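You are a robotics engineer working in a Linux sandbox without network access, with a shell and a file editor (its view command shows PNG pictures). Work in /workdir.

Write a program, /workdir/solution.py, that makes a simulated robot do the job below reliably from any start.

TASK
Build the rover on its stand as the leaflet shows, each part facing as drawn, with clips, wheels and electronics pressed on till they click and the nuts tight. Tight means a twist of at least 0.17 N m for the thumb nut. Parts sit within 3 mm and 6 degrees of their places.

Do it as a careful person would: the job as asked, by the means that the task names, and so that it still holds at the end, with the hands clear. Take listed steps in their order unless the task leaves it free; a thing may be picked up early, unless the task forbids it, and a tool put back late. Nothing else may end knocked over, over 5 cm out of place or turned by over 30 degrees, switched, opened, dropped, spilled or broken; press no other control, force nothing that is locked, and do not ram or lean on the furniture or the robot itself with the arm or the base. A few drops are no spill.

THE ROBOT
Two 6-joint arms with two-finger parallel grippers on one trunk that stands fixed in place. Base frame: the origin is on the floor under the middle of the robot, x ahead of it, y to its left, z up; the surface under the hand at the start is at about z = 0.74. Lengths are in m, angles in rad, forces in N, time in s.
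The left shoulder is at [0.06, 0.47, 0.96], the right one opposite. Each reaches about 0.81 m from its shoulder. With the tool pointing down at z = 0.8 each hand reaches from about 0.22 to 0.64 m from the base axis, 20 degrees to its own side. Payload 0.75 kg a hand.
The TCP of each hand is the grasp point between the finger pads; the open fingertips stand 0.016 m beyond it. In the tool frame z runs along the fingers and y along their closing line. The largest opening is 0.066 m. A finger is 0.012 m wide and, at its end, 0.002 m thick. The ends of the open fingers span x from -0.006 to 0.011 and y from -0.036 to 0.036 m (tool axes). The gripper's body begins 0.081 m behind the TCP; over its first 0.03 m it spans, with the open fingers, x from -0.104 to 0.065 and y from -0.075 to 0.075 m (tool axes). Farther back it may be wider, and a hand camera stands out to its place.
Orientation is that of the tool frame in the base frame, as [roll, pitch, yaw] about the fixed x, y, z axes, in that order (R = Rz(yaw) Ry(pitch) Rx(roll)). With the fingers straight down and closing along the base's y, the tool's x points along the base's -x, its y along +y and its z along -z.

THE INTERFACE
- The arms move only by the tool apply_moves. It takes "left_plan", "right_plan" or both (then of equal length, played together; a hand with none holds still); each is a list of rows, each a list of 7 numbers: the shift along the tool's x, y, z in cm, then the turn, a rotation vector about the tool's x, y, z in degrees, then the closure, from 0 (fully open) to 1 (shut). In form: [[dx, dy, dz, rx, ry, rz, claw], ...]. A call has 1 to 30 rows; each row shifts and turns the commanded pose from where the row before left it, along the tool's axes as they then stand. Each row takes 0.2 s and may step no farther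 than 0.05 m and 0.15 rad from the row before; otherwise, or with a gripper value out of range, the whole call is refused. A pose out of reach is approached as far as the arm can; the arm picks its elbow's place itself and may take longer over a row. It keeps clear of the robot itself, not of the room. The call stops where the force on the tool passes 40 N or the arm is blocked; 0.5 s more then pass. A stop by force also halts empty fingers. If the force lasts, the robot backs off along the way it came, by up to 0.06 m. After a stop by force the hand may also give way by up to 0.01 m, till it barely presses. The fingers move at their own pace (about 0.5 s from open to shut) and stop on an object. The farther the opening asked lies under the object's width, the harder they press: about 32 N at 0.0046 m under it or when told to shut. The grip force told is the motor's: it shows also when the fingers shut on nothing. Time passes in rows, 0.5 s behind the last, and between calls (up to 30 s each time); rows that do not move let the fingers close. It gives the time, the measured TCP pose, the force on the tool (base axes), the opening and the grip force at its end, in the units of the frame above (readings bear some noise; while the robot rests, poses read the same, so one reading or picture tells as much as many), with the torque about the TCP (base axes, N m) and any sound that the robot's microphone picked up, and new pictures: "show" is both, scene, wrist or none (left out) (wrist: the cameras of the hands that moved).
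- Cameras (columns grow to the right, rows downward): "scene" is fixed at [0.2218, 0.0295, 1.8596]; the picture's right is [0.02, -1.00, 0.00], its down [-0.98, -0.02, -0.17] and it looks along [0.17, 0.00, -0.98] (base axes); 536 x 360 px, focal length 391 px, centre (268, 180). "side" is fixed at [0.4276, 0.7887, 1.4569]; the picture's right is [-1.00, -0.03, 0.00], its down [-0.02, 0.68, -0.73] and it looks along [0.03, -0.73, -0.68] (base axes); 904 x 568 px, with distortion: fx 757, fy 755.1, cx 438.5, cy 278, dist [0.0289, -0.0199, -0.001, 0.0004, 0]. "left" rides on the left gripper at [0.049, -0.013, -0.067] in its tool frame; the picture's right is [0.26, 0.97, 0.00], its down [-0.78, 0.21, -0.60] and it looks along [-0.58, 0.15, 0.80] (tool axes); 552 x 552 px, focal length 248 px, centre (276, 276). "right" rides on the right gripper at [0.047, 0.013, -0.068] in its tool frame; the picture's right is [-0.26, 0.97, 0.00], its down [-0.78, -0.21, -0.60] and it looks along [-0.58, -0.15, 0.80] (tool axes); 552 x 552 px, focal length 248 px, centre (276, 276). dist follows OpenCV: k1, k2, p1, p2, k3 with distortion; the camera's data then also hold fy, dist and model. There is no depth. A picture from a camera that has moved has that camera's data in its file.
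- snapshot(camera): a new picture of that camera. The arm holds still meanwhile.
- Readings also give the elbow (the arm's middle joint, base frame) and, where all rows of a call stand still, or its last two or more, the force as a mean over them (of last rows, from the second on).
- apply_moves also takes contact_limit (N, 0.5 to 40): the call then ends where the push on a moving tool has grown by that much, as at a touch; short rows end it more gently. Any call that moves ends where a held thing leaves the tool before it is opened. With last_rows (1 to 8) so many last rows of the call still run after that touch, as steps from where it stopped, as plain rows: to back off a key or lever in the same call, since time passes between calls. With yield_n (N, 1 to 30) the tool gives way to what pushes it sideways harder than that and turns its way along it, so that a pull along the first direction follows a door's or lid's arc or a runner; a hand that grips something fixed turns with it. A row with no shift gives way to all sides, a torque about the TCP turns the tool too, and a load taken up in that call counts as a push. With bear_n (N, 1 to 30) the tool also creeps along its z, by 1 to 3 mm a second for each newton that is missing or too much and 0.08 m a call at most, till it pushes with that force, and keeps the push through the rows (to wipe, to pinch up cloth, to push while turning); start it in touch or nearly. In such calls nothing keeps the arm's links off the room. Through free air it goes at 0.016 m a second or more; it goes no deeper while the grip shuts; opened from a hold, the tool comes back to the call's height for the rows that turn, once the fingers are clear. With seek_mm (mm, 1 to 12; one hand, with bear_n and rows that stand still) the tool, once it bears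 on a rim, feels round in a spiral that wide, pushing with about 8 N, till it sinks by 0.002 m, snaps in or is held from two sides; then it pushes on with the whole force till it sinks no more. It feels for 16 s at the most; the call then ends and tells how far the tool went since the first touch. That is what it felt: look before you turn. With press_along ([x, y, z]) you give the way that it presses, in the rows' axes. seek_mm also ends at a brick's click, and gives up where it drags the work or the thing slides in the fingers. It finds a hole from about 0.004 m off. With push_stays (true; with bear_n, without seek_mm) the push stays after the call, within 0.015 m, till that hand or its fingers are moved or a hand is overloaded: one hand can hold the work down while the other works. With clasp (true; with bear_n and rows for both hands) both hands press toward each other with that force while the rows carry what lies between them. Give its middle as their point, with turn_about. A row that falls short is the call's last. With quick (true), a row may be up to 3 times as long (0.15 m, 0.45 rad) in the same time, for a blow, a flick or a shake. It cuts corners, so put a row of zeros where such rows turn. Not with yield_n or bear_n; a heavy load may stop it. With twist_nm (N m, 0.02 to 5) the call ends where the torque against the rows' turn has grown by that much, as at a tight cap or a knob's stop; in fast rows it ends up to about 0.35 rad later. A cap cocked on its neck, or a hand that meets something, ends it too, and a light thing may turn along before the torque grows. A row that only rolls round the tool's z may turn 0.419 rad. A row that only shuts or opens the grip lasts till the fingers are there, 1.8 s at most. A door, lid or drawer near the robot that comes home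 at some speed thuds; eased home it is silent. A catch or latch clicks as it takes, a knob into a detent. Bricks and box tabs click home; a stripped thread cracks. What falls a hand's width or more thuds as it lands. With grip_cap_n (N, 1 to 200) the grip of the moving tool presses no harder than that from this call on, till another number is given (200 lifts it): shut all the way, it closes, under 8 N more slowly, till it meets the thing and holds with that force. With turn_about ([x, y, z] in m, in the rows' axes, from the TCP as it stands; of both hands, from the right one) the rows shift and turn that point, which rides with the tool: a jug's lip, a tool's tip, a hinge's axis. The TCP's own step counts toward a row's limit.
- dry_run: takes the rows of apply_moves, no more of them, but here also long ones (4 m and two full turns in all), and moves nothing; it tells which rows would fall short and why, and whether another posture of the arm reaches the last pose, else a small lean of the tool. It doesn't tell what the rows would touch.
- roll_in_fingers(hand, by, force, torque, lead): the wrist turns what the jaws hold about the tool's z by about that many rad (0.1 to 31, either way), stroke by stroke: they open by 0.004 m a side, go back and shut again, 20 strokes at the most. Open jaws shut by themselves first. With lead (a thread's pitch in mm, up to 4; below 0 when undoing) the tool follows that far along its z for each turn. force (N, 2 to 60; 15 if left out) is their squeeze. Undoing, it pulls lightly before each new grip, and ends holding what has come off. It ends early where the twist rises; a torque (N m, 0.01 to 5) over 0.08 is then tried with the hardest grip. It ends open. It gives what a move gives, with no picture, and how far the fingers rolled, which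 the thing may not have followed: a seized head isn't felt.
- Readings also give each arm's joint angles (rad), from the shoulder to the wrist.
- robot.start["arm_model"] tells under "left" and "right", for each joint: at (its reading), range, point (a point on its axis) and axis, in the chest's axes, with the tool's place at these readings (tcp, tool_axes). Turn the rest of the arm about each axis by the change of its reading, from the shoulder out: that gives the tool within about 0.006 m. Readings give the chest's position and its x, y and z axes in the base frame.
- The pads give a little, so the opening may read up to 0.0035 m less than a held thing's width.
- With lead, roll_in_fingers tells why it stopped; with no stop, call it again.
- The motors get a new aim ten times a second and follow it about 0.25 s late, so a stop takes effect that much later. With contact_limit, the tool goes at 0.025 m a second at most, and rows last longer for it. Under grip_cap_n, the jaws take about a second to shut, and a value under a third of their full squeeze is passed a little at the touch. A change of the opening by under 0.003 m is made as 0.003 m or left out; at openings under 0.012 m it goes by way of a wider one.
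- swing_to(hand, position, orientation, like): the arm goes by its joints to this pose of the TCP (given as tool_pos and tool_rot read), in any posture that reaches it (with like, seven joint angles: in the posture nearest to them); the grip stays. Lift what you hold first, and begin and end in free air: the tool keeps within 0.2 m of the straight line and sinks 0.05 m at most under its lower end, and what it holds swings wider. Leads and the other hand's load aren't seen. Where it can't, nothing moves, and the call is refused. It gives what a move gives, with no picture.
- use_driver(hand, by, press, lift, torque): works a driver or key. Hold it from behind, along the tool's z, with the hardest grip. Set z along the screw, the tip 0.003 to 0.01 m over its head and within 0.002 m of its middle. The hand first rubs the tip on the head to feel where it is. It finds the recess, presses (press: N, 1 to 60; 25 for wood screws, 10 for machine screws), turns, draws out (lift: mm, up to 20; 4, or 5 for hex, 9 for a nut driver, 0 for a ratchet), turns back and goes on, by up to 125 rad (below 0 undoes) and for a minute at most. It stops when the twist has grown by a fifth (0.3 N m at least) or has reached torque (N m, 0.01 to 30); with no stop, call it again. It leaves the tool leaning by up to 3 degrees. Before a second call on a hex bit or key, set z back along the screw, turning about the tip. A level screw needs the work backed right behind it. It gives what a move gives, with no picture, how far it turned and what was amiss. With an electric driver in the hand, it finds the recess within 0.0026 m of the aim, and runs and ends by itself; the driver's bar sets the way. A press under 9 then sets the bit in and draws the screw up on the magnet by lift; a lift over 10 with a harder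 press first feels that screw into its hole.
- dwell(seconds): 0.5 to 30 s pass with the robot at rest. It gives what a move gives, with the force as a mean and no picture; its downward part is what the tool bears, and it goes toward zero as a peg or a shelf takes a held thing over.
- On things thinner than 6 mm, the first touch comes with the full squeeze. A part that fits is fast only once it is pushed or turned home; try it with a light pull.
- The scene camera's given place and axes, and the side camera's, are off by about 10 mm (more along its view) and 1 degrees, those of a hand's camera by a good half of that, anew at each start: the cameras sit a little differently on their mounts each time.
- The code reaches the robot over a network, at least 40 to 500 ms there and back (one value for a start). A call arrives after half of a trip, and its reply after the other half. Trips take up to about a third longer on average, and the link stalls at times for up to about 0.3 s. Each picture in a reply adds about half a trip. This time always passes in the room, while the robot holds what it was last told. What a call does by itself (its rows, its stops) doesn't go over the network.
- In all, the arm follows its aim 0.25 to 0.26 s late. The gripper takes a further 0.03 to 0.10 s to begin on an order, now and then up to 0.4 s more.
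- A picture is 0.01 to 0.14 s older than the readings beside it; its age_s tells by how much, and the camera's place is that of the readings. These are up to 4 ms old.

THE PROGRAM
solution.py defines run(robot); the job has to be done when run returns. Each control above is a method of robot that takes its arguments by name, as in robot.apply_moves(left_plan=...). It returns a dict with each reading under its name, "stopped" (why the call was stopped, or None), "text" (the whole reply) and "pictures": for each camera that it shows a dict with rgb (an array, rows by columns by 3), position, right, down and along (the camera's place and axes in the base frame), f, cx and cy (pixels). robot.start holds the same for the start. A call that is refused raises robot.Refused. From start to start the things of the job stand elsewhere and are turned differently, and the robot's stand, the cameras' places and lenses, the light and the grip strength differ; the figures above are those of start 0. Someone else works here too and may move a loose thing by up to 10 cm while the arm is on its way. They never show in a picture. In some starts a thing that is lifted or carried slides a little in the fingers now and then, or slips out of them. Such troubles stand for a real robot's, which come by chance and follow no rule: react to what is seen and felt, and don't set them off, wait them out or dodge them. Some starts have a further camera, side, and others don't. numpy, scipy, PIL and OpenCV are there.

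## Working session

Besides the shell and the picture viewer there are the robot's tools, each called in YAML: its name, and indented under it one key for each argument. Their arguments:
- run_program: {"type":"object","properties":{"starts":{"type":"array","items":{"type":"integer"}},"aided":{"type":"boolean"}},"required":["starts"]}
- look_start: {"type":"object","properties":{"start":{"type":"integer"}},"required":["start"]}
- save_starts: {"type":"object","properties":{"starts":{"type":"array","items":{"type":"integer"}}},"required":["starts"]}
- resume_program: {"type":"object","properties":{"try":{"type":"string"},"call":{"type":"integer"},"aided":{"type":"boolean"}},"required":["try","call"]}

Start 0 reads:
time_s: 0.0
left_tool_pos: [0.357, 0.2161, 1.0657]
left_tool_rot: [3.133, -0.014, 3.138]
left_ft_force: [0.7, -0.1, -0.9]
left_torque: [-0.03, -0.03, -0.01]
left_width: 0.0659
left_gripper_force: 0.1
left_joint angles: [0.707, 0.117, 0.0, 1.405, 0.002, 1.635, 0.702]
left_elbow: [0.132, 0.409, 1.251]
right_tool_pos: [0.2827, -0.0556, 1.0579]
right_tool_rot: [-3.128, -0.005, -3.14]
right_ft_force: [-0.4, -0.9, -0.3]
right_torque: [0.05, -0.02, -0.05]
right_width: 0.0659
right_gripper_force: 0.2
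right_joint angles: [1.079, 0.422, 0.0, 0.984, -0.002, 1.749, 1.075]
right_elbow: [0.144, -0.3139, 1.2091]
chest position: [-0.0, -0.0, 0.9601]
chest axes: [[1.0, -0.0002, 0.0], [0.0002, 1.0, 0.0], [0.0, 0.0, 1.0]]
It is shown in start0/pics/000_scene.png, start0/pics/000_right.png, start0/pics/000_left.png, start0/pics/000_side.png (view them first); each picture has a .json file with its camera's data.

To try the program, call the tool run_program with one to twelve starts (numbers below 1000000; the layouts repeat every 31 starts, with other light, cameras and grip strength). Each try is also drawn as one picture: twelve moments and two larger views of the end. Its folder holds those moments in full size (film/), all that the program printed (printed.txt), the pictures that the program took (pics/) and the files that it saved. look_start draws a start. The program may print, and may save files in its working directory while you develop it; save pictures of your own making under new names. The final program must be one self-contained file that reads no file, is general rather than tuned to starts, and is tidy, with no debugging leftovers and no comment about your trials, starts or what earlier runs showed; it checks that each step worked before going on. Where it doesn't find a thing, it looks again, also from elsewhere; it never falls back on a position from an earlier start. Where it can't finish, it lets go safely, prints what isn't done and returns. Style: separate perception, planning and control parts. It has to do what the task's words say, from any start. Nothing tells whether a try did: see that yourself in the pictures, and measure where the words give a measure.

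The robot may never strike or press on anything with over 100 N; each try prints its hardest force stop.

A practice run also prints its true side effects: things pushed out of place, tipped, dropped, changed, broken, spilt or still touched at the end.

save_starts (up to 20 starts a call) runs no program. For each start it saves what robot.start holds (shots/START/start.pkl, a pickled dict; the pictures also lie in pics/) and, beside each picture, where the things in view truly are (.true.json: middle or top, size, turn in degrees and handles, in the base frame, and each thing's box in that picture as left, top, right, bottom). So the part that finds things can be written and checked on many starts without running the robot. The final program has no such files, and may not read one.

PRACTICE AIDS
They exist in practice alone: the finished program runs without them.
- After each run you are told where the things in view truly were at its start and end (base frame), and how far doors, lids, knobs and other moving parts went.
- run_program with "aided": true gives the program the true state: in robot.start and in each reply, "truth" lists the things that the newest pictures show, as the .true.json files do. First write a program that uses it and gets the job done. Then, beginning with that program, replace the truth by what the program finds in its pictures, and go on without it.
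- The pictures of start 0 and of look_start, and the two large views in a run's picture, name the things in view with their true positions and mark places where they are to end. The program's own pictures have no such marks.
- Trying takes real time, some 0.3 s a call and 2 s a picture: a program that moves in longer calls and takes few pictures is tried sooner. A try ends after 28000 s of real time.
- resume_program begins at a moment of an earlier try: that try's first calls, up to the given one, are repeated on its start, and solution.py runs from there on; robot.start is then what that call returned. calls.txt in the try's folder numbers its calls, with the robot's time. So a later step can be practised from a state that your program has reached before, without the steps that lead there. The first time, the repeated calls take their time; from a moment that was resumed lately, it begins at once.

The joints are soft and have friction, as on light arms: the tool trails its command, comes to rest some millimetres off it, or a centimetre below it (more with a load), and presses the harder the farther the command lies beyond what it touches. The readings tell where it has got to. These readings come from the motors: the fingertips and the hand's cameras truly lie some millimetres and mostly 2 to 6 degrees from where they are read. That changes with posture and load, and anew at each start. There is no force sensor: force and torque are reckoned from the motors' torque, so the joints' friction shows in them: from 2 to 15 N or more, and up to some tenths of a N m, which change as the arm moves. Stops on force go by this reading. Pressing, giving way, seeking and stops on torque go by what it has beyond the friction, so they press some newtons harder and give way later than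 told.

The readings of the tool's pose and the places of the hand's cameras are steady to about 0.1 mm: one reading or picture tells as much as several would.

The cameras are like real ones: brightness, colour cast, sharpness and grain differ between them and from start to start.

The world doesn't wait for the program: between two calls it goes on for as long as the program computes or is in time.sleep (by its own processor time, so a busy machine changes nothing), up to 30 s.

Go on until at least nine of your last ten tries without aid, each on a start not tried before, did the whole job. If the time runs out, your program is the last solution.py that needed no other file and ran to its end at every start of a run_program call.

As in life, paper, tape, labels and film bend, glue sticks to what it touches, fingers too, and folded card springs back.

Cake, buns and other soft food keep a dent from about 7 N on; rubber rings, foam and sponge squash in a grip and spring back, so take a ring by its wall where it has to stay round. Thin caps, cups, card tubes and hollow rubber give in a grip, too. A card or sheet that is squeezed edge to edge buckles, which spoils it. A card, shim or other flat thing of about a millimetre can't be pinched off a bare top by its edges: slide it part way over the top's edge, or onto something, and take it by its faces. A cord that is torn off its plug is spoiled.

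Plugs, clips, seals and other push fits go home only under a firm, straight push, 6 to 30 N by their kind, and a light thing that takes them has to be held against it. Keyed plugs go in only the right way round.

```bash
cd /workdir; ls -laR . | head -60; nproc; free -g; python3 -c "import numpy, scipy, cv2, PIL; print(numpy.__version__, scipy.__version__, cv2.__version__, PIL.__version__)"; python3 --version
```

```text
.:
total 16
drwxr-xr-x  4 agent agent 4096 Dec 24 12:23 .
drwxr-xr-x 22 root  root  4096 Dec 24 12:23 ..
drwxr-xr-x  2 agent agent 4096 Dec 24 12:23 pics
drwxr-xr-x  3 agent agent 4096 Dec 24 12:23 start0

./pics:
total 8
drwxr-xr-x 2 agent agent 4096 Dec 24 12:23 .
drwxr-xr-x 4 agent agent 4096 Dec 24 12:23 ..

./start0:
total 12
drwxr-xr-x 3 agent agent 4096 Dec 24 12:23 .
drwxr-xr-x 4 agent agent 4096 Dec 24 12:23 ..
drwxr-xr-x 2 agent agent 4096 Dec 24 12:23 pics

./start0/pics:
total 1956
drwxr-xr-x 2 agent agent   4096 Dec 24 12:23 .
drwxr-xr-x 3 agent agent   4096 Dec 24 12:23 ..
-rw-r--r-- 1 agent agent    195 Jan  1  1970 000_left.json
-rw-r--r-- 1 agent agent 478083 Jan  1  1970 000_left.png
-rw-r--r-- 1 agent agent    199 Jan  1  1970 000_right.json
-rw-r--r-- 1 agent agent 373344 Jan  1  1970 000_right.png
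-rw-r--r-- 1 agent agent    196 Jan  1  1970 000_scene.json
-rw-r--r-- 1 agent agent 325115 Jan  1  1970 000_scene.png
-rw-r--r-- 1 agent agent    277 Jan  1  1970 000_side.json
-rw-r--r-- 1 agent agent 792695 Jan  1  1970 000_side.png
2
               total        used        free      shared  buff/cache   available
Mem:               3           0           3           0           0           3
Swap:              0           0           0
2.3.5 1.16.1 4.12.0 12.3.0
Python 3.13.15
```

View /workdir/start0/pics/000_scene.png

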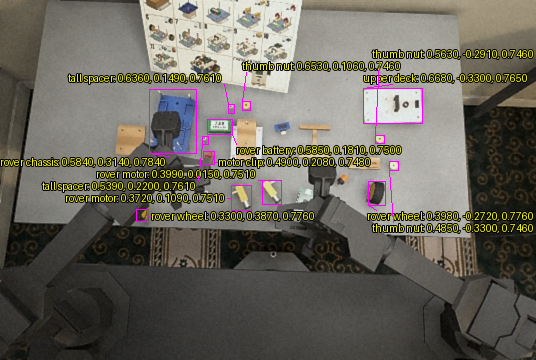

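View /workdir/start0/pics/000_side.png

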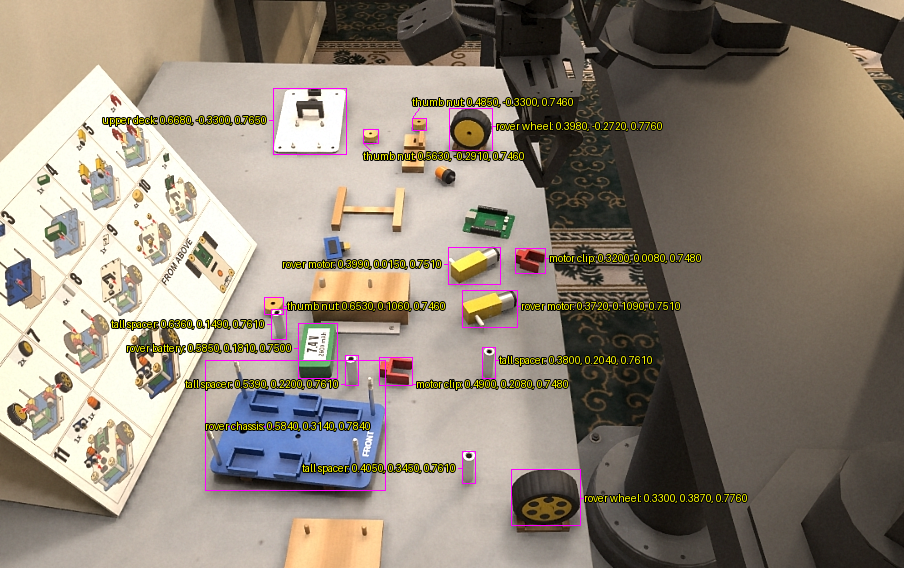

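View /workdir/start0/pics/000_left.png

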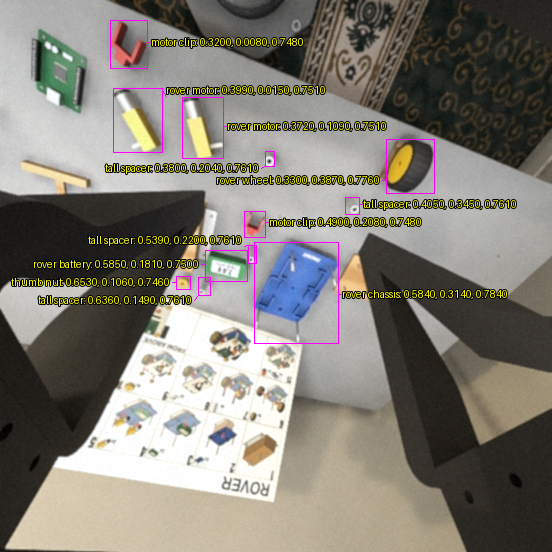

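View /workdir/start0/pics/000_right.png

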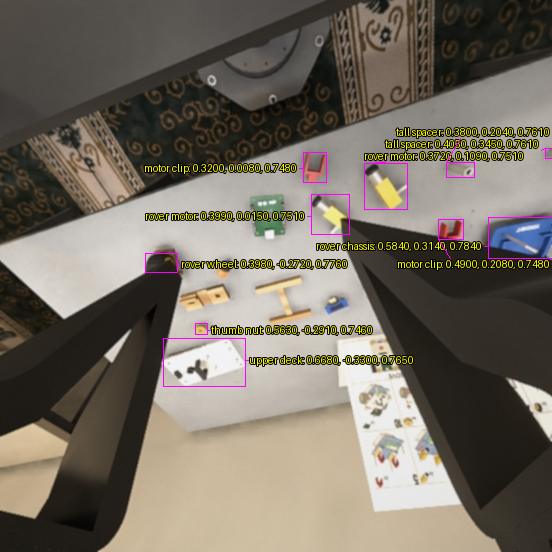

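save_starts:
  starts: [0,1,2,3,4,5,6,7,8,9,10,11,12,13,14,15]

```text
shots/0: start.pkl, pics/000_scene.true.json, pics/000_right.true.json, pics/000_left.true.json, pics/000_side.true.json
shots/1: start.pkl, pics/000_scene.true.json, pics/000_right.true.json, pics/000_left.true.json, pics/000_side.true.json
shots/2: start.pkl, pics/000_scene.true.json, pics/000_right.true.json, pics/000_left.true.json, pics/000_side.true.json
shots/3: start.pkl, pics/000_scene.true.json, pics/000_right.true.json, pics/000_left.true.json, pics/000_side.true.json
shots/4: start.pkl, pics/000_scene.true.json, pics/000_right.true.json, pics/000_left.true.json, pics/000_side.true.json
shots/5: start.pkl, pics/000_scene.true.json, pics/000_right.true.json, pics/000_left.true.json, pics/000_side.true.json
shots/6: start.pkl, pics/000_scene.true.json, pics/000_right.true.json, pics/000_left.true.json, pics/000_side.true.json
shots/7: start.pkl, pics/000_scene.true.json, pics/000_right.true.json, pics/000_left.true.json, pics/000_side.true.json
shots/8: start.pkl, pics/000_scene.true.json, pics/000_right.true.json, pics/000_left.true.json, pics/000_side.true.json
shots/9: start.pkl, pics/000_scene.true.json, pics/000_right.true.json, pics/000_left.true.json, pics/000_side.true.json
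shots/10: start.pkl, pics/000_scene.true.json, pics/000_right.true.json, pics/000_left.true.json, pics/000_side.true.json
shots/11: start.pkl, pics/000_scene.true.json, pics/000_right.true.json, pics/000_left.true.json, pics/000_side.true.json
shots/12: start.pkl, pics/000_scene.true.json, pics/000_right.true.json, pics/000_left.true.json, pics/000_side.true.json
shots/13: start.pkl, pics/000_scene.true.json, pics/000_right.true.json, pics/000_left.true.json, pics/000_side.true.json
shots/14: start.pkl, pics/000_scene.true.json, pics/000_right.true.json, pics/000_left.true.json, pics/000_side.true.json
shots/15: start.pkl, pics/000_scene.true.json, pics/000_right.true.json, pics/000_left.true.json, pics/000_side.true.json
```

```bash
cd /workdir; cat start0/pics/*.json; ls -R shots | head -40
```

```text
{"position": [0.308, 0.2033, 1.1333], "right": [-0.2529, 0.9674, 0.011], "down": [0.7834, 0.1981, 0.5891], "along": [0.5677, 0.1576, -0.808], "f": 248.0, "cx": 276.0, "cy": 276.0, "age_s": 0.034}{"position": [0.2359, -0.0414, 1.125], "right": [0.254, 0.9671, -0.0156], "down": [0.7785, -0.1948, 0.5965], "along": [0.5739, -0.1637, -0.8025], "f": 248.0, "cx": 276.0, "cy": 276.0, "age_s": 0.046}{"position": [0.2218, 0.0295, 1.8596], "right": [0.0237, -0.9997, 0.0], "down": [-0.9845, -0.0234, -0.174], "along": [0.174, 0.0041, -0.9847], "f": 391.1, "cx": 268.0, "cy": 180.0, "age_s": 0.026}{"position": [0.4276, 0.7887, 1.4569], "right": [-0.9994, -0.0346, 0.0], "down": [-0.0237, 0.6835, -0.7296], "along": [0.0253, -0.7292, -0.6839], "f": 757.0, "cx": 438.5, "cy": 278.0, "fy": 755.1, "dist": [0.0289, -0.0199, -0.001, 0.0004, 0], "model": "radial", "age_s": 0.022}shots:
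0
1
10
11
12
13
14
15
2
3
4
5
6
7
8
9

shots/0:
pics
start.pkl

shots/0/pics:
000_left.json
000_left.png
000_left.true.json
000_right.json
000_right.png
000_right.true.json
000_scene.json
000_scene.png
000_scene.true.json
000_side.json
000_side.png
000_side.true.json

shots/1:
pics
start.pkl
```

```bash
cd /workdir; python3 -c "
import json,pickle
for c in ['side','scene']:
    d=json.load(open(f'shots/0/pics/000_{c}.true.json'))
    print(type(d))
    if isinstance(d,dict):
        for k,v in d.items():
            if isinstance(v,list):
                for x in v: print(k,x)
            else: print(k,v)
    else:
        for x in d: print(x)
s=pickle.load(open('shots/0/start.pkl','rb'))
for k,v in s.items():
    if k=='pictures': print(k,{c:list(v[c]) for c in v})
    else: print(k,v)
"
```

```text
<class 'dict'>
time_s 0.0
things {'name': 'rover chassis', 'centre': [0.584, 0.314, 0.784], 'size': [0.105, 0.167, 0.083], 'yaw': -96.0, 'tilt': 0, 'foot_top_z': [0.743, 0.826], 'box': [205, 360, 385, 490]}
things {'name': 'upper deck', 'centre': [0.668, -0.33, 0.765], 'size': [0.105, 0.167, 0.032], 'yaw': 2.0, 'tilt': 6, 'foot_top_z': [0.74, 0.789], 'box': [273, 88, 346, 154]}
things {'name': 'rover battery', 'centre': [0.585, 0.181, 0.75], 'size': [0.07, 0.038, 0.021], 'yaw': -88.0, 'tilt': 0, 'foot_top_z': [0.74, 0.761], 'box': [298, 323, 337, 378]}
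things {'name': 'rover motor', 'centre': [0.372, 0.109, 0.751], 'size': [0.022, 0.069, 0.036], 'yaw': 47.0, 'tilt': 90, 'foot_top_z': [0.74, 0.762], 'box': [462, 290, 517, 327]}
things {'name': 'rover motor', 'centre': [0.399, 0.015, 0.751], 'size': [0.022, 0.069, 0.036], 'yaw': -163.0, 'tilt': 90, 'foot_top_z': [0.74, 0.762], 'box': [448, 247, 500, 284]}
things {'name': 'tall spacer', 'centre': [0.636, 0.149, 0.761], 'size': [0.012, 0.012, 0.042], 'yaw': 151.0, 'tilt': 0, 'foot_top_z': [0.74, 0.782], 'box': [271, 309, 286, 339]}
things {'name': 'tall spacer', 'centre': [0.539, 0.22, 0.761], 'size': [0.012, 0.012, 0.042], 'yaw': -65.0, 'tilt': 0, 'foot_top_z': [0.74, 0.782], 'box': [345, 355, 358, 385]}
things {'name': 'tall spacer', 'centre': [0.405, 0.345, 0.761], 'size': [0.012, 0.012, 0.042], 'yaw': -101.0, 'tilt': 0, 'foot_top_z': [0.74, 0.782], 'box': [462, 451, 475, 483]}
things {'name': 'tall spacer', 'centre': [0.38, 0.204, 0.761], 'size': [0.012, 0.012, 0.042], 'yaw': -132.0, 'tilt': 0, 'foot_top_z': [0.74, 0.782], 'box': [482, 347, 495, 378]}
things {'name': 'rover wheel', 'centre': [0.33, 0.387, 0.776], 'size': [0.065, 0.065, 0.026], 'yaw': -177.0, 'tilt': 90, 'foot_top_z': [0.743, 0.81], 'box': [511, 469, 580, 525]}
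things {'name': 'motor clip', 'centre': [0.32, 0.008, 0.748], 'size': [0.027, 0.016, 0.036], 'yaw': 66.0, 'tilt': 90, 'foot_top_z': [0.74, 0.756], 'box': [515, 248, 545, 273]}
things {'name': 'rover wheel', 'centre': [0.398, -0.272, 0.776], 'size': [0.065, 0.065, 0.026], 'yaw': -12.0, 'tilt': 90, 'foot_top_z': [0.743, 0.81], 'box': [449, 108, 492, 150]}
things {'name': 'motor clip', 'centre': [0.49, 0.208, 0.748], 'size': [0.027, 0.016, 0.036], 'yaw': 84.0, 'tilt': 90, 'foot_top_z': [0.74, 0.756], 'box': [379, 357, 412, 385]}
things {'name': 'thumb nut', 'centre': [0.653, 0.106, 0.746], 'size': [0.024, 0.024, 0.013], 'yaw': 108.0, 'tilt': 0, 'foot_top_z': [0.74, 0.753], 'box': [264, 297, 283, 314]}
things {'name': 'thumb nut', 'centre': [0.563, -0.291, 0.746], 'size': [0.024, 0.024, 0.013], 'yaw': 57.0, 'tilt': 0, 'foot_top_z': [0.74, 0.753], 'box': [363, 129, 378, 143]}
things {'name': 'thumb nut', 'centre': [0.485, -0.33, 0.746], 'size': [0.024, 0.024, 0.013], 'yaw': -10.0, 'tilt': 0, 'foot_top_z': [0.74, 0.753], 'box': [412, 118, 426, 130]}
<class 'dict'>
time_s 0.0
things {'name': 'rover chassis', 'centre': [0.584, 0.314, 0.784], 'size': [0.105, 0.167, 0.083], 'yaw': -96.0, 'tilt': 0, 'foot_top_z': [0.743, 0.826], 'box': [149, 89, 196, 153]}
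things {'name': 'upper deck', 'centre': [0.668, -0.33, 0.765], 'size': [0.105, 0.167, 0.032], 'yaw': 2.0, 'tilt': 6, 'foot_top_z': [0.74, 0.789], 'box': [363, 88, 422, 123]}
things {'name': 'rover battery', 'centre': [0.585, 0.181, 0.75], 'size': [0.07, 0.038, 0.021], 'yaw': -88.0, 'tilt': 0, 'foot_top_z': [0.74, 0.761], 'box': [207, 119, 232, 134]}
things {'name': 'rover motor', 'centre': [0.372, 0.109, 0.751], 'size': [0.022, 0.069, 0.036], 'yaw': 47.0, 'tilt': 90, 'foot_top_z': [0.74, 0.762], 'box': [231, 185, 251, 210]}
things {'name': 'rover motor', 'centre': [0.399, 0.015, 0.751], 'size': [0.022, 0.069, 0.036], 'yaw': -163.0, 'tilt': 90, 'foot_top_z': [0.74, 0.762], 'box': [262, 180, 281, 204]}
things {'name': 'tall spacer', 'centre': [0.636, 0.149, 0.761], 'size': [0.012, 0.012, 0.042], 'yaw': 151.0, 'tilt': 0, 'foot_top_z': [0.74, 0.782], 'box': [228, 104, 234, 113]}
things {'name': 'tall spacer', 'centre': [0.539, 0.22, 0.761], 'size': [0.012, 0.012, 0.042], 'yaw': -65.0, 'tilt': 0, 'foot_top_z': [0.74, 0.782], 'box': [202, 136, 208, 144]}
things {'name': 'tall spacer', 'centre': [0.405, 0.345, 0.761], 'size': [0.012, 0.012, 0.042], 'yaw': -101.0, 'tilt': 0, 'foot_top_z': [0.74, 0.782]}
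things {'name': 'tall spacer', 'centre': [0.38, 0.204, 0.761], 'size': [0.012, 0.012, 0.042], 'yaw': -132.0, 'tilt': 0, 'foot_top_z': [0.74, 0.782]}
things {'name': 'rover wheel', 'centre': [0.33, 0.387, 0.776], 'size': [0.065, 0.065, 0.026], 'yaw': -177.0, 'tilt': 90, 'foot_top_z': [0.743, 0.81], 'box': [136, 209, 147, 221]}
things {'name': 'motor clip', 'centre': [0.32, 0.008, 0.748], 'size': [0.027, 0.016, 0.036], 'yaw': 66.0, 'tilt': 90, 'foot_top_z': [0.74, 0.756]}
things {'name': 'rover wheel', 'centre': [0.398, -0.272, 0.776], 'size': [0.065, 0.065, 0.026], 'yaw': -12.0, 'tilt': 90, 'foot_top_z': [0.743, 0.81], 'box': [368, 181, 385, 205]}
things {'name': 'motor clip', 'centre': [0.49, 0.208, 0.748], 'size': [0.027, 0.016, 0.036], 'yaw': 84.0, 'tilt': 90, 'foot_top_z': [0.74, 0.756], 'box': [203, 151, 214, 164]}
things {'name': 'thumb nut', 'centre': [0.653, 0.106, 0.746], 'size': [0.024, 0.024, 0.013], 'yaw': 108.0, 'tilt': 0, 'foot_top_z': [0.74, 0.753], 'box': [242, 101, 250, 110]}
things {'name': 'thumb nut', 'centre': [0.563, -0.291, 0.746], 'size': [0.024, 0.024, 0.013], 'yaw': 57.0, 'tilt': 0, 'foot_top_z': [0.74, 0.753], 'box': [375, 135, 384, 143]}
things {'name': 'thumb nut', 'centre': [0.485, -0.33, 0.746], 'size': [0.024, 0.024, 0.013], 'yaw': -10.0, 'tilt': 0, 'foot_top_z': [0.74, 0.753], 'box': [389, 161, 398, 170]}
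stopped None
text time_s: 0.0
left_tool_pos: [0.357, 0.2161, 1.0657]
left_tool_rot: [3.133, -0.014, 3.138]
left_ft_force: [0.7, -0.1, -0.9]
left_torque: [-0.03, -0.03, -0.01]
left_width: 0.0659
left_gripper_force: 0.1
left_joint angles: [0.707, 0.117, 0.0, 1.405, 0.002, 1.635, 0.702]
left_elbow: [0.132, 0.409, 1.251]
right_tool_pos: [0.2827, -0.0556, 1.0579]
right_tool_rot: [-3.128, -0.005, -3.14]
right_ft_force: [-0.4, -0.9, -0.3]
right_torque: [0.05, -0.02, -0.05]
right_width: 0.0659
right_gripper_force: 0.2
right_joint angles: [1.079, 0.422, 0.0, 0.984, -0.002, 1.749, 1.075]
right_elbow: [0.144, -0.3139, 1.2091]
chest position: [-0.0, -0.0, 0.9601]
chest axes: [[1.0, -0.0002, 0.0], [0.0002, 1.0, 0.0], [0.0, 0.0, 1.0]]
time_s 0.0
left_tool_pos [0.357, 0.2161, 1.0657]
left_tool_rot [3.133, -0.014, 3.138]
left_ft_force [0.7, -0.1, -0.9]
left_torque [-0.03, -0.03, -0.01]
left_width 0.0659
left_gripper_force 0.1
left_joint angles [0.707, 0.117, 0.0, 1.405, 0.002, 1.635, 0.702]
left_elbow [0.132, 0.409, 1.251]
right_tool_pos [0.2827, -0.0556, 1.0579]
right_tool_rot [-3.128, -0.005, -3.14]
right_ft_force [-0.4, -0.9, -0.3]
right_torque [0.05, -0.02, -0.05]
right_width 0.0659
right_gripper_force 0.2
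right_joint angles [1.079, 0.422, 0.0, 0.984, -0.002, 1.749, 1.075]
right_elbow [0.144, -0.3139, 1.2091]
chest position [-0.0, -0.0, 0.9601]
chest axes [[1.0, -0.0002, 0.0], [0.0002, 1.0, 0.0], [0.0, 0.0, 1.0]]
pictures {'scene': ['position', 'right', 'down', 'along', 'f', 'cx', 'cy', 'age_s', 'rgb'], 'right': ['position', 'right', 'down', 'along', 'f', 'cx', 'cy', 'age_s', 'rgb'], 'left': ['position', 'right', 'down', 'along', 'f', 'cx', 'cy', 'age_s', 'rgb'], 'side': ['position', 'right', 'down', 'along', 'f', 'cx', 'cy', 'fy', 'dist', 'model', 'age_s', 'rgb']}
arm_model {'left': {'at': [0.70651, 0.11729, 0.00017, 1.40534, 0.00209, 1.63555, 0.7025], 'range': [[-3.05433, 3.05433], [-1.81514, 1.22173], [0.0, 0.0], [0.03491, 3.10669], [-3.05433, 3.05433], [-1.8326, 2.19911], [-3.05433, 3.05433]], 'point': [[0.06, 0.47, -0.048], [0.06, 0.47, 0.0], [0.06, 0.47, 0.0], [0.1317, 0.4088, 0.291], [0.2836, 0.2792, 0.3006], [0.3596, 0.2143, 0.3054], [0.3582, 0.2153, 0.2007]], 'axis': [[0.0, 0.0, -1.0], [0.6491, 0.7607, 0.0], [0.0, 0.0, 0.0], [0.6491, 0.7607, 0.0], [-0.7598, 0.6484, -0.0482], [0.6492, 0.7606, -0.0022], [0.014, -0.0091, 0.9999]], 'slides': [False, False, False, False, False, False, False], 'tcp': [0.3569, 0.2161, 0.1057], 'tool_axes': [[-0.9999, 0.0033, 0.0132], [0.0034, 1.0, 0.0091], [-0.0132, 0.0091, -0.9999]]}, 'right': {'at': [1.07809, 0.42307, 0.0, 0.98506, -0.0014, 1.74882, 1.07512], 'range': [[-3.05433, 3.05433], [-1.81514, 1.22173], [0.0, 0.0], [0.03491, 3.10669], [-3.05433, 3.05433], [-1.8326, 2.19911], [-3.05433, 3.05433]], 'point': [[0.06, -0.47, -0.0481], [0.06, -0.47, 0.0], [0.06, -0.47, 0.0], [0.144, -0.3136, 0.2491], [0.2373, -0.1398, 0.2815], [0.284, -0.0528, 0.2977], [0.2834, -0.0543, 0.1929]], 'axis': [[0.0, 0.0, 1.0], [-0.881, 0.473, 0.0], [0.0, 0.0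, 0.0], [-0.881, 0.473, 0.0], [0.4668, 0.8694, 0.162], [-0.8809, 0.4732, -0.0013], [-0.0061, -0.0141, -0.9999]], 'slides': [False, False, False, False, False, False, False], 'tcp': [0.2829, -0.0556, 0.098], 'tool_axes': [[-1.0, -0.0019, 0.0053], [-0.002, 0.9999, -0.0141], [-0.0053, -0.0141, -0.9999]]}}
```

View /workdir/shots/0/pics/000_side.png

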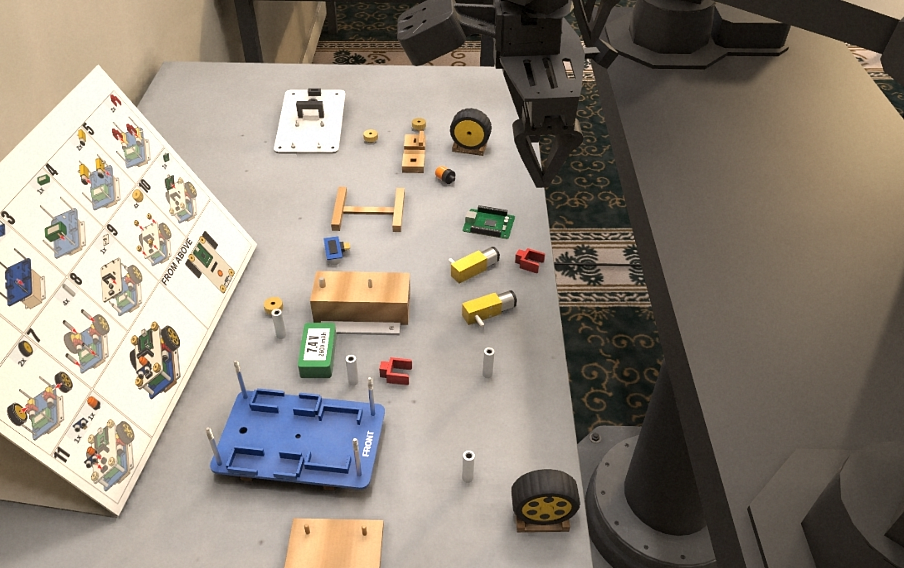

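look_start:
  start: 1

```text
time_s: 0.0
left_tool_pos: [0.3294, 0.1263, 1.029]
left_tool_rot: [3.128, -0.01, 3.138]
left_ft_force: [0.0, -0.3, 0.1]
left_torque: [-0.04, -0.05, 0.0]
left_width: 0.066
left_gripper_force: 0.0
left_joint angles: [0.906, 0.279, 0.0, 1.302, 0.0, 1.578, 0.902]
left_elbow: [0.146, 0.3601, 1.232]
right_tool_pos: [0.329, -0.127, 1.0152]
right_tool_rot: [-3.128, -0.01, -3.138]
right_ft_force: [0.0, -0.5, 0.6]
right_torque: [0.05, -0.02, -0.01]
right_width: 0.066
right_gripper_force: 0.0
right_joint angles: [0.906, 0.279, 0.0, 1.347, 0.0, 1.532, 0.902]
right_elbow: [0.146, -0.3599, 1.2321]
chest position: [0.0001, 0.0002, 0.9602]
chest axes: [[1.0, 0.0, 0.0], [0.0, 1.0, 0.0], [0.0, 0.0, 1.0]]
pictures: runs/002_start1/pics/000_scene.png, runs/002_start1/pics/000_right.png, runs/002_start1/pics/000_left.png, runs/002_start1/pics/000_side.png
```

View /workdir/runs/002_start1/pics/000_side.png

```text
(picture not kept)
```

```bash
cd /workdir; mkdir -p tmp; python3 -c "
import cv2,numpy as np
ims=[cv2.imread(f'shots/{i}/pics/000_scene.png') for i in range(16)]
print([i.shape for i in ims])
H=max(i.shape[0] for i in ims);W=max(i.shape[1] for i in ims)
for k in range(2):
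    o=np.zeros((H*3,W*3,3),np.uint8)
    for j,im in enumerate(ims[k*9:k*9+9]):
        o[(j//3)*H:(j//3)*H+im.shape[0],(j%3)*W:(j%3)*W+im.shape[1]]=im
    cv2.imwrite(f'tmp/scenes{k}.png',o)
"
```

```text
[(360, 536, 3), (360, 536, 3), (360, 536, 3), (360, 536, 3), (360, 536, 3), (360, 536, 3), (360, 536, 3), (360, 536, 3), (360, 536, 3), (360, 536, 3), (360, 536, 3), (360, 536, 3), (360, 536, 3), (360, 536, 3), (360, 536, 3), (360, 536, 3)]
```

View /workdir/tmp/scenes0.png

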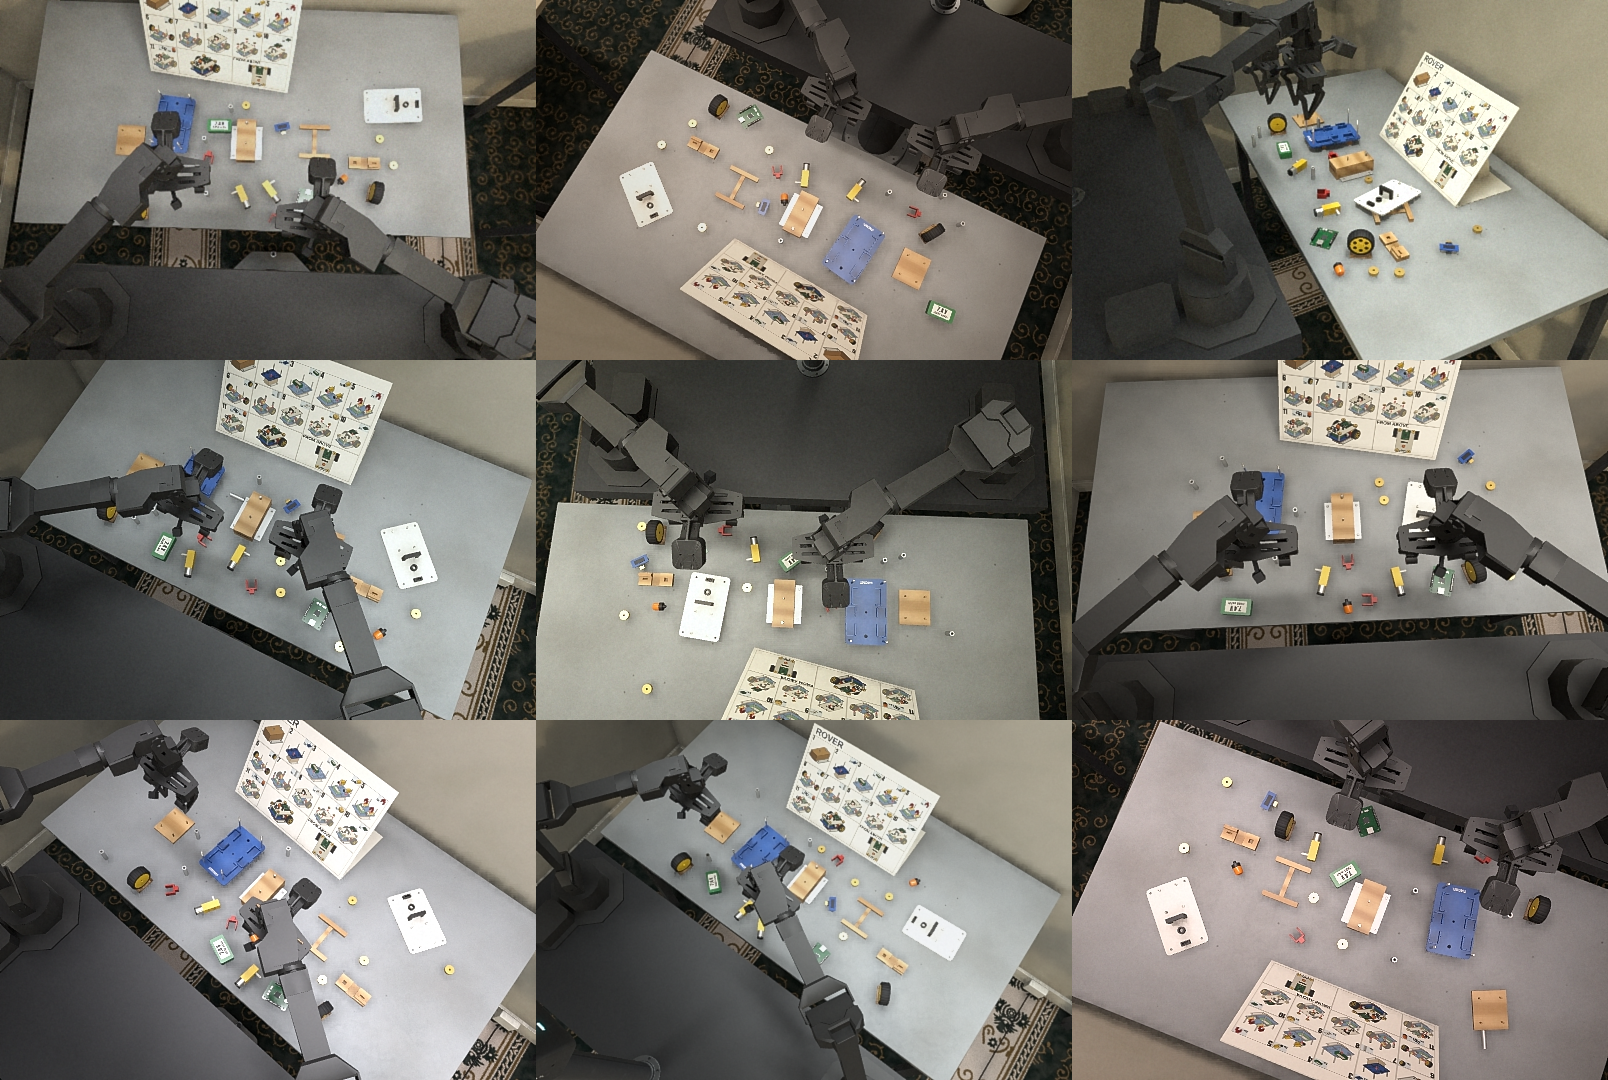

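save_starts:
  starts: [16,17,18,19,20,21,22,23,24,25,26,27,28,29,30]

```text
shots/16: start.pkl, pics/000_scene.true.json, pics/000_right.true.json, pics/000_left.true.json, pics/000_side.true.json
shots/17: start.pkl, pics/000_scene.true.json, pics/000_right.true.json, pics/000_left.true.json, pics/000_side.true.json
shots/18: start.pkl, pics/000_scene.true.json, pics/000_right.true.json, pics/000_left.true.json, pics/000_side.true.json
shots/19: start.pkl, pics/000_scene.true.json, pics/000_right.true.json, pics/000_left.true.json, pics/000_side.true.json
shots/20: start.pkl, pics/000_scene.true.json, pics/000_right.true.json, pics/000_left.true.json, pics/000_side.true.json
shots/21: start.pkl, pics/000_scene.true.json, pics/000_right.true.json, pics/000_left.true.json, pics/000_side.true.json
shots/22: start.pkl, pics/000_scene.true.json, pics/000_right.true.json, pics/000_left.true.json, pics/000_side.true.json
shots/23: start.pkl, pics/000_scene.true.json, pics/000_right.true.json, pics/000_left.true.json, pics/000_side.true.json
shots/24: start.pkl, pics/000_scene.true.json, pics/000_right.true.json, pics/000_left.true.json, pics/000_side.true.json
shots/25: start.pkl, pics/000_scene.true.json, pics/000_right.true.json, pics/000_left.true.json, pics/000_side.true.json
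shots/26: start.pkl, pics/000_scene.true.json, pics/000_right.true.json, pics/000_left.true.json, pics/000_side.true.json
shots/27: start.pkl, pics/000_scene.true.json, pics/000_right.true.json, pics/000_left.true.json, pics/000_side.true.json
shots/28: start.pkl, pics/000_scene.true.json, pics/000_right.true.json, pics/000_left.true.json, pics/000_side.true.json
shots/29: start.pkl, pics/000_scene.true.json, pics/000_right.true.json, pics/000_left.true.json, pics/000_side.true.json
shots/30: start.pkl, pics/000_scene.true.json, pics/000_right.true.json, pics/000_left.true.json, pics/000_side.true.json
```

```bash
cd /workdir; cat > tmp/lst.py <<'E'
import json,glob,collections,pickle
import numpy as np
allt=collections.defaultdict(list)
for s in range(31):
    seen={}
    for f in glob.glob(f'shots/{s}/pics/*.true.json'):
        for t in json.load(open(f))['things']:
            seen[(t['name'],tuple(t['centre']))]=t
    for (n,c),t in seen.items(): allt[n].append((s,t))
for n,l in allt.items():
    C=np.array([t['centre'] for s,t in l])
    print(n,len(l),collections.Counter(tuple(t['size']) for s,t in l),collections.Counter((t['tilt'],tuple(t['foot_top_z'])) for s,t in l).most_common(8),C.min(0),C.max(0), set(k for s,t in l for k in t))
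for s in range(31):
    st=pickle.load(open(f'shots/{s}/start.pkl','rb'))
    print(s,list(st['pictures']),np.round(st['pictures']['scene']['position'],2),st['pictures']['scene']['f'],st['pictures']['left']['f'],st['pictures']['left']['rgb'].shape, [k for k in st['pictures']['scene'] if k in('dist',)],[k for k in st['pictures']['left'] if k in('dist',)])
E
python3 tmp/lst.py
```

```text
rover chassis 31 Counter({(0.105, 0.167, 0.083): 31}) [((0, (0.743, 0.826)), 31)] [0.357 0.073 0.784] [0.591 0.322 0.784] {'tilt', 'name', 'size', 'box', 'foot_top_z', 'yaw', 'centre'}
upper deck 31 Counter({(0.105, 0.167, 0.032): 31}) [((0, (0.74, 0.772)), 11), ((0, (0.752, 0.784)), 9), ((7, (0.74, 0.794)), 2), ((6, (0.74, 0.789)), 1), ((8, (0.74, 0.797)), 1), ((9, (0.74, 0.793)), 1), ((8, (0.74, 0.786)), 1), ((7, (0.74, 0.785)), 1)] [ 0.411 -0.525  0.756] [ 0.706 -0.05   0.768] {'tilt', 'name', 'size', 'box', 'foot_top_z', 'yaw', 'centre'}
rover battery 31 Counter({(0.07, 0.038, 0.021): 31}) [((0, (0.74, 0.761)), 31)] [ 0.27  -0.122  0.75 ] [0.631 0.595 0.75 ] {'tilt', 'name', 'size', 'box', 'foot_top_z', 'yaw', 'centre'}
rover motor 62 Counter({(0.022, 0.069, 0.036): 62}) [((90, (0.74, 0.762)), 62)] [ 0.238 -0.213  0.751] [0.448 0.229 0.751] {'tilt', 'name', 'size', 'box', 'foot_top_z', 'yaw', 'centre'}
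tall spacer 124 Counter({(0.012, 0.012, 0.042): 124}) [((0, (0.74, 0.782)), 117), ((0, (0.748, 0.79)), 3), ((90, (0.738, 0.754)), 2), ((90, (0.739, 0.753)), 1), ((0, (0.744, 0.786)), 1)] [ 0.223 -0.115  0.746] [0.716 0.586 0.769] {'tilt', 'name', 'size', 'box', 'foot_top_z', 'yaw', 'centre'}
rover wheel 62 Counter({(0.065, 0.065, 0.026): 62}) [((90, (0.743, 0.81)), 62)] [ 0.233 -0.46   0.776] [0.471 0.489 0.776] {'tilt', 'name', 'size', 'box', 'foot_top_z', 'yaw', 'centre'}
motor clip 62 Counter({(0.027, 0.016, 0.036): 62}) [((90, (0.74, 0.756)), 62)] [ 0.221 -0.394  0.748] [0.619 0.378 0.748] {'tilt', 'name', 'size', 'box', 'foot_top_z', 'yaw', 'centre'}
thumb nut 93 Counter({(0.024, 0.024, 0.013): 93}) [((0, (0.74, 0.753)), 93)] [ 0.271 -0.579  0.746] [0.76  0.106 0.747] {'tilt', 'name', 'size', 'box', 'foot_top_z', 'yaw', 'centre'}
0 ['scene', 'right', 'left', 'side'] [0.22 0.03 1.86] 391.1 248.0 (552, 552, 3) [] []
1 ['scene', 'right', 'left', 'side'] [ 0.68 -0.02  1.97] 437.4 248.0 (552, 552, 3) [] []
2 ['scene', 'right', 'left', 'side'] [ 0.01 -1.14  1.56] 494.5 248.0 (552, 552, 3) [] []
3 ['scene', 'right', 'left', 'side'] [ 0.13 -0.24  1.87] 449.3 248.0 (552, 552, 3) [] []
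4 ['scene', 'right', 'left', 'side'] [0.49 0.02 1.89] 424.5 248.0 (552, 552, 3) [] []
5 ['scene', 'right', 'left', 'side'] [0.11 0.04 1.8 ] 437.1 248.0 (552, 552, 3) [] []
6 ['scene', 'right', 'left', 'side'] [ 0.14 -0.21  1.87] 451.0 248.0 (552, 552, 3) [] []
7 ['scene', 'right', 'left', 'side'] [-0.   -0.34  2.16] 494.5 248.0 (552, 552, 3) [] []
8 ['scene', 'right', 'left', 'side'] [ 0.57 -0.02  1.92] 486.0 248.0 (552, 552, 3) [] []
9 ['scene', 'right', 'left', 'side'] [ 0.5  -0.01  1.89] 435.6 248.0 (552, 552, 3) [] []
10 ['scene', 'right', 'left', 'side'] [ 0.71 -0.27  1.9 ] 300.2 248.0 (552, 552, 3) [] []
11 ['scene', 'right', 'left', 'side'] [0.07 0.17 1.86] 334.8 248.0 (552, 552, 3) [] []
12 ['scene', 'right', 'left', 'side'] [ 0.3  -0.03  1.89] 424.7 248.0 (552, 552, 3) [] []
13 ['scene', 'right', 'left', 'side'] [ 0.18 -0.06  1.94] 416.0 248.0 (552, 552, 3) [] []
14 ['scene', 'right', 'left', 'side'] [-0.    0.14  2.13] 494.5 248.0 (552, 552, 3) [] []
15 ['scene', 'right', 'left', 'side'] [0.09 0.08 1.85] 478.2 248.0 (552, 552, 3) [] []
16 ['scene', 'right', 'left', 'side'] [ 0.64 -0.06  1.84] 359.8 248.0 (552, 552, 3) [] []
17 ['scene', 'right', 'left', 'side'] [ 0.24 -0.15  1.89] 494.5 248.0 (552, 552, 3) [] []
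18 ['scene', 'right', 'left', 'side'] [ 0.61 -0.06  1.88] 396.1 248.0 (552, 552, 3) [] []
19 ['scene', 'right', 'left', 'side'] [0.16 0.   1.95] 482.1 248.0 (552, 552, 3) [] []
20 ['scene', 'right', 'left', 'side'] [ 0.08 -0.17  1.83] 439.1 248.0 (552, 552, 3) [] []
21 ['scene', 'right', 'left', 'side'] [0.02 0.16 2.2 ] 494.5 248.0 (552, 552, 3) [] []
22 ['scene', 'right', 'left', 'side'] [ 0.14 -0.02  1.87] 385.1 248.0 (552, 552, 3) [] []
23 ['scene', 'right', 'left', 'side'] [ 0.04 -0.19  1.84] 336.6 248.0 (552, 552, 3) [] []
24 ['scene', 'right', 'left', 'side'] [0.65 0.11 1.9 ] 432.9 248.0 (552, 552, 3) [] []
25 ['scene', 'right', 'left', 'side'] [0.05 0.03 1.89] 421.7 248.0 (552, 552, 3) [] []
26 ['scene', 'right', 'left', 'side'] [0.63 0.11 2.23] 481.8 248.0 (552, 552, 3) [] []
27 ['scene', 'right', 'left', 'side'] [ 0.16 -0.03  2.26] 494.5 248.0 (552, 552, 3) [] []
28 ['scene', 'right', 'left', 'side'] [ 0.14 -0.04  1.87] 451.0 248.0 (552, 552, 3) [] []
29 ['scene', 'right', 'left', 'side'] [0.1  0.02 1.89] 494.5 248.0 (552, 552, 3) [] []
30 ['scene', 'right', 'left', 'side'] [0.21 0.14 1.91] 428.1 248.0 (552, 552, 3) [] []
```

```bash
cd /workdir; cat > tmp/tri.py <<'E'
import pickle,numpy as np
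st=pickle.load(open('shots/0/start.pkl','rb'))
def ray(c,u,v):
    d=np.array(c['along'])+np.array(c['right'])*(u-c['cx'])/c['f']+np.array(c['down'])*(v-c['cy'])/c['f']
    return np.array(c['position']),d/np.linalg.norm(d)
def tri(rs):
    A=sum(np.eye(3)-np.outer(d,d) for p,d in rs);b=sum((np.eye(3)-np.outer(d,d))@p for p,d in rs)
    return np.linalg.solve(A,b)
P=st['pictures']
print(tri([ray(P['scene'],150,70),ray(P['side'],119,516)]))
print(tri([ray(P['scene'],288,93),ray(P['side'],257,245)]))
print(tri([ray(P['right'],376,511),ray(P['side'],98,65)]))
E
python3 tmp/tri.py
cat > solution.py <<'E'
import numpy as np, pickle
from scipy.spatial.transform import Rotation as Rot
def pose(r,h): return np.array(r[h+'_tool_pos']),Rot.from_euler('xyz',r[h+'_tool_rot']).as_matrix()
class A:
    def __init__(s,robot,h):
        s.robot=robot;s.h=h;s.p,s.R=pose(robot.start,h);s.c=0
    def go(s,p,R,**k):
        p=np.array(p,float)
        rv=Rot.from_matrix(s.R.T@R).as_rotvec()
        n=int(max(1,np.ceil(np.linalg.norm(p-s.p)/0.04),np.ceil(np.linalg.norm(rv)/0.14)))
        rows=[];Rc=s.R
        for i in range(n):
            rows.append(list(Rc.T@(p-s.p)/n*100)+list(np.degrees(rv/n))+[s.c]);Rc=Rc@Rot.from_rotvec(rv/n).as_matrix()
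        r=s.robot.apply_moves(**{s.h+'_plan':rows},**k)
        s.p,s.R=p,R
        q,Q=pose(r,s.h)
        print(s.h,'cmd',p.round(4),'err mm',((q-p)*1000).round(1),'deg',np.degrees(Rot.from_matrix(Q@R.T).as_rotvec()).round(2),r['stopped'],r[s.h+'_ft_force'],r['time_s'])
        return r
def run(robot):
    print(dir(robot))
    L=A(robot,'left')
    cam=robot.start['pictures']['left']
    Rc=L.R.T@np.array([cam['right'],cam['down'],cam['along']]).T
    pc=L.R.T@(np.array(cam['position'])-L.p)
    print(Rc,pc)
    def look(t,d,dist):
        d=np.array(d,float);d/=np.linalg.norm(d)
        right=np.cross(d,[0,0,-1.]);right/=np.linalg.norm(right);down=np.cross(d,right)
        R=np.array([right,down,d]).T@Rc.T
        U,_,V=np.linalg.svd(R);R=U@V
        p=np.array(t)-d*dist-R@pc
        r=L.go(p,R,show='wrist');return r
    a=np.array([0.752,0.36,0.745]);b=np.array([0.70,-0.04,0.745]);up=np.array([0.19,-0.025,0.225])
    n=np.cross(b-a,up);n/=np.linalg.norm(n);print(n)
    if n[0]<0:n=-n
    r=look((a+b)/2+up*0.5,n,0.3)
    print(r['text'])
    for v,u in [(0.7,0.15),(0.7,0.5),(0.7,0.85),(0.35,0.85),(0.35,0.5),(0.35,0.15)]:
        look(a+(b-a)*u+up*v,n,0.15)
E
```

```text
[0.75944325 0.40223791 0.7468313 ]
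[ 0.70059993 -0.01996364  0.74872059]
[ 0.8601793  -0.02485931  1.02186998]
```

```bash
cd /workdir; sed -i 's/a=np.array(\[0.752,0.36,0.745\]);b=np.array(\[0.70,-0.04,0.745\]);up=np.array(\[0.19,-0.025,0.225\])/a=np.array([0.759,0.402,0.747]);b=np.array([0.70,-0.02,0.747]);up=np.array([0.16,-0.02,0.273])/; s/for v,u in .*/for v,u in [(0.85,0.15),(0.85,0.38),(0.85,0.62),(0.85,0.85),(0.58,0.85),(0.58,0.62),(0.58,0.38),(0.58,0.15),(0.45,0.15),(0.45,0.45),(0.45,0.75)]:/; s/n,0.15)/n,0.135)/' solution.py
```

```text
(no output)
```

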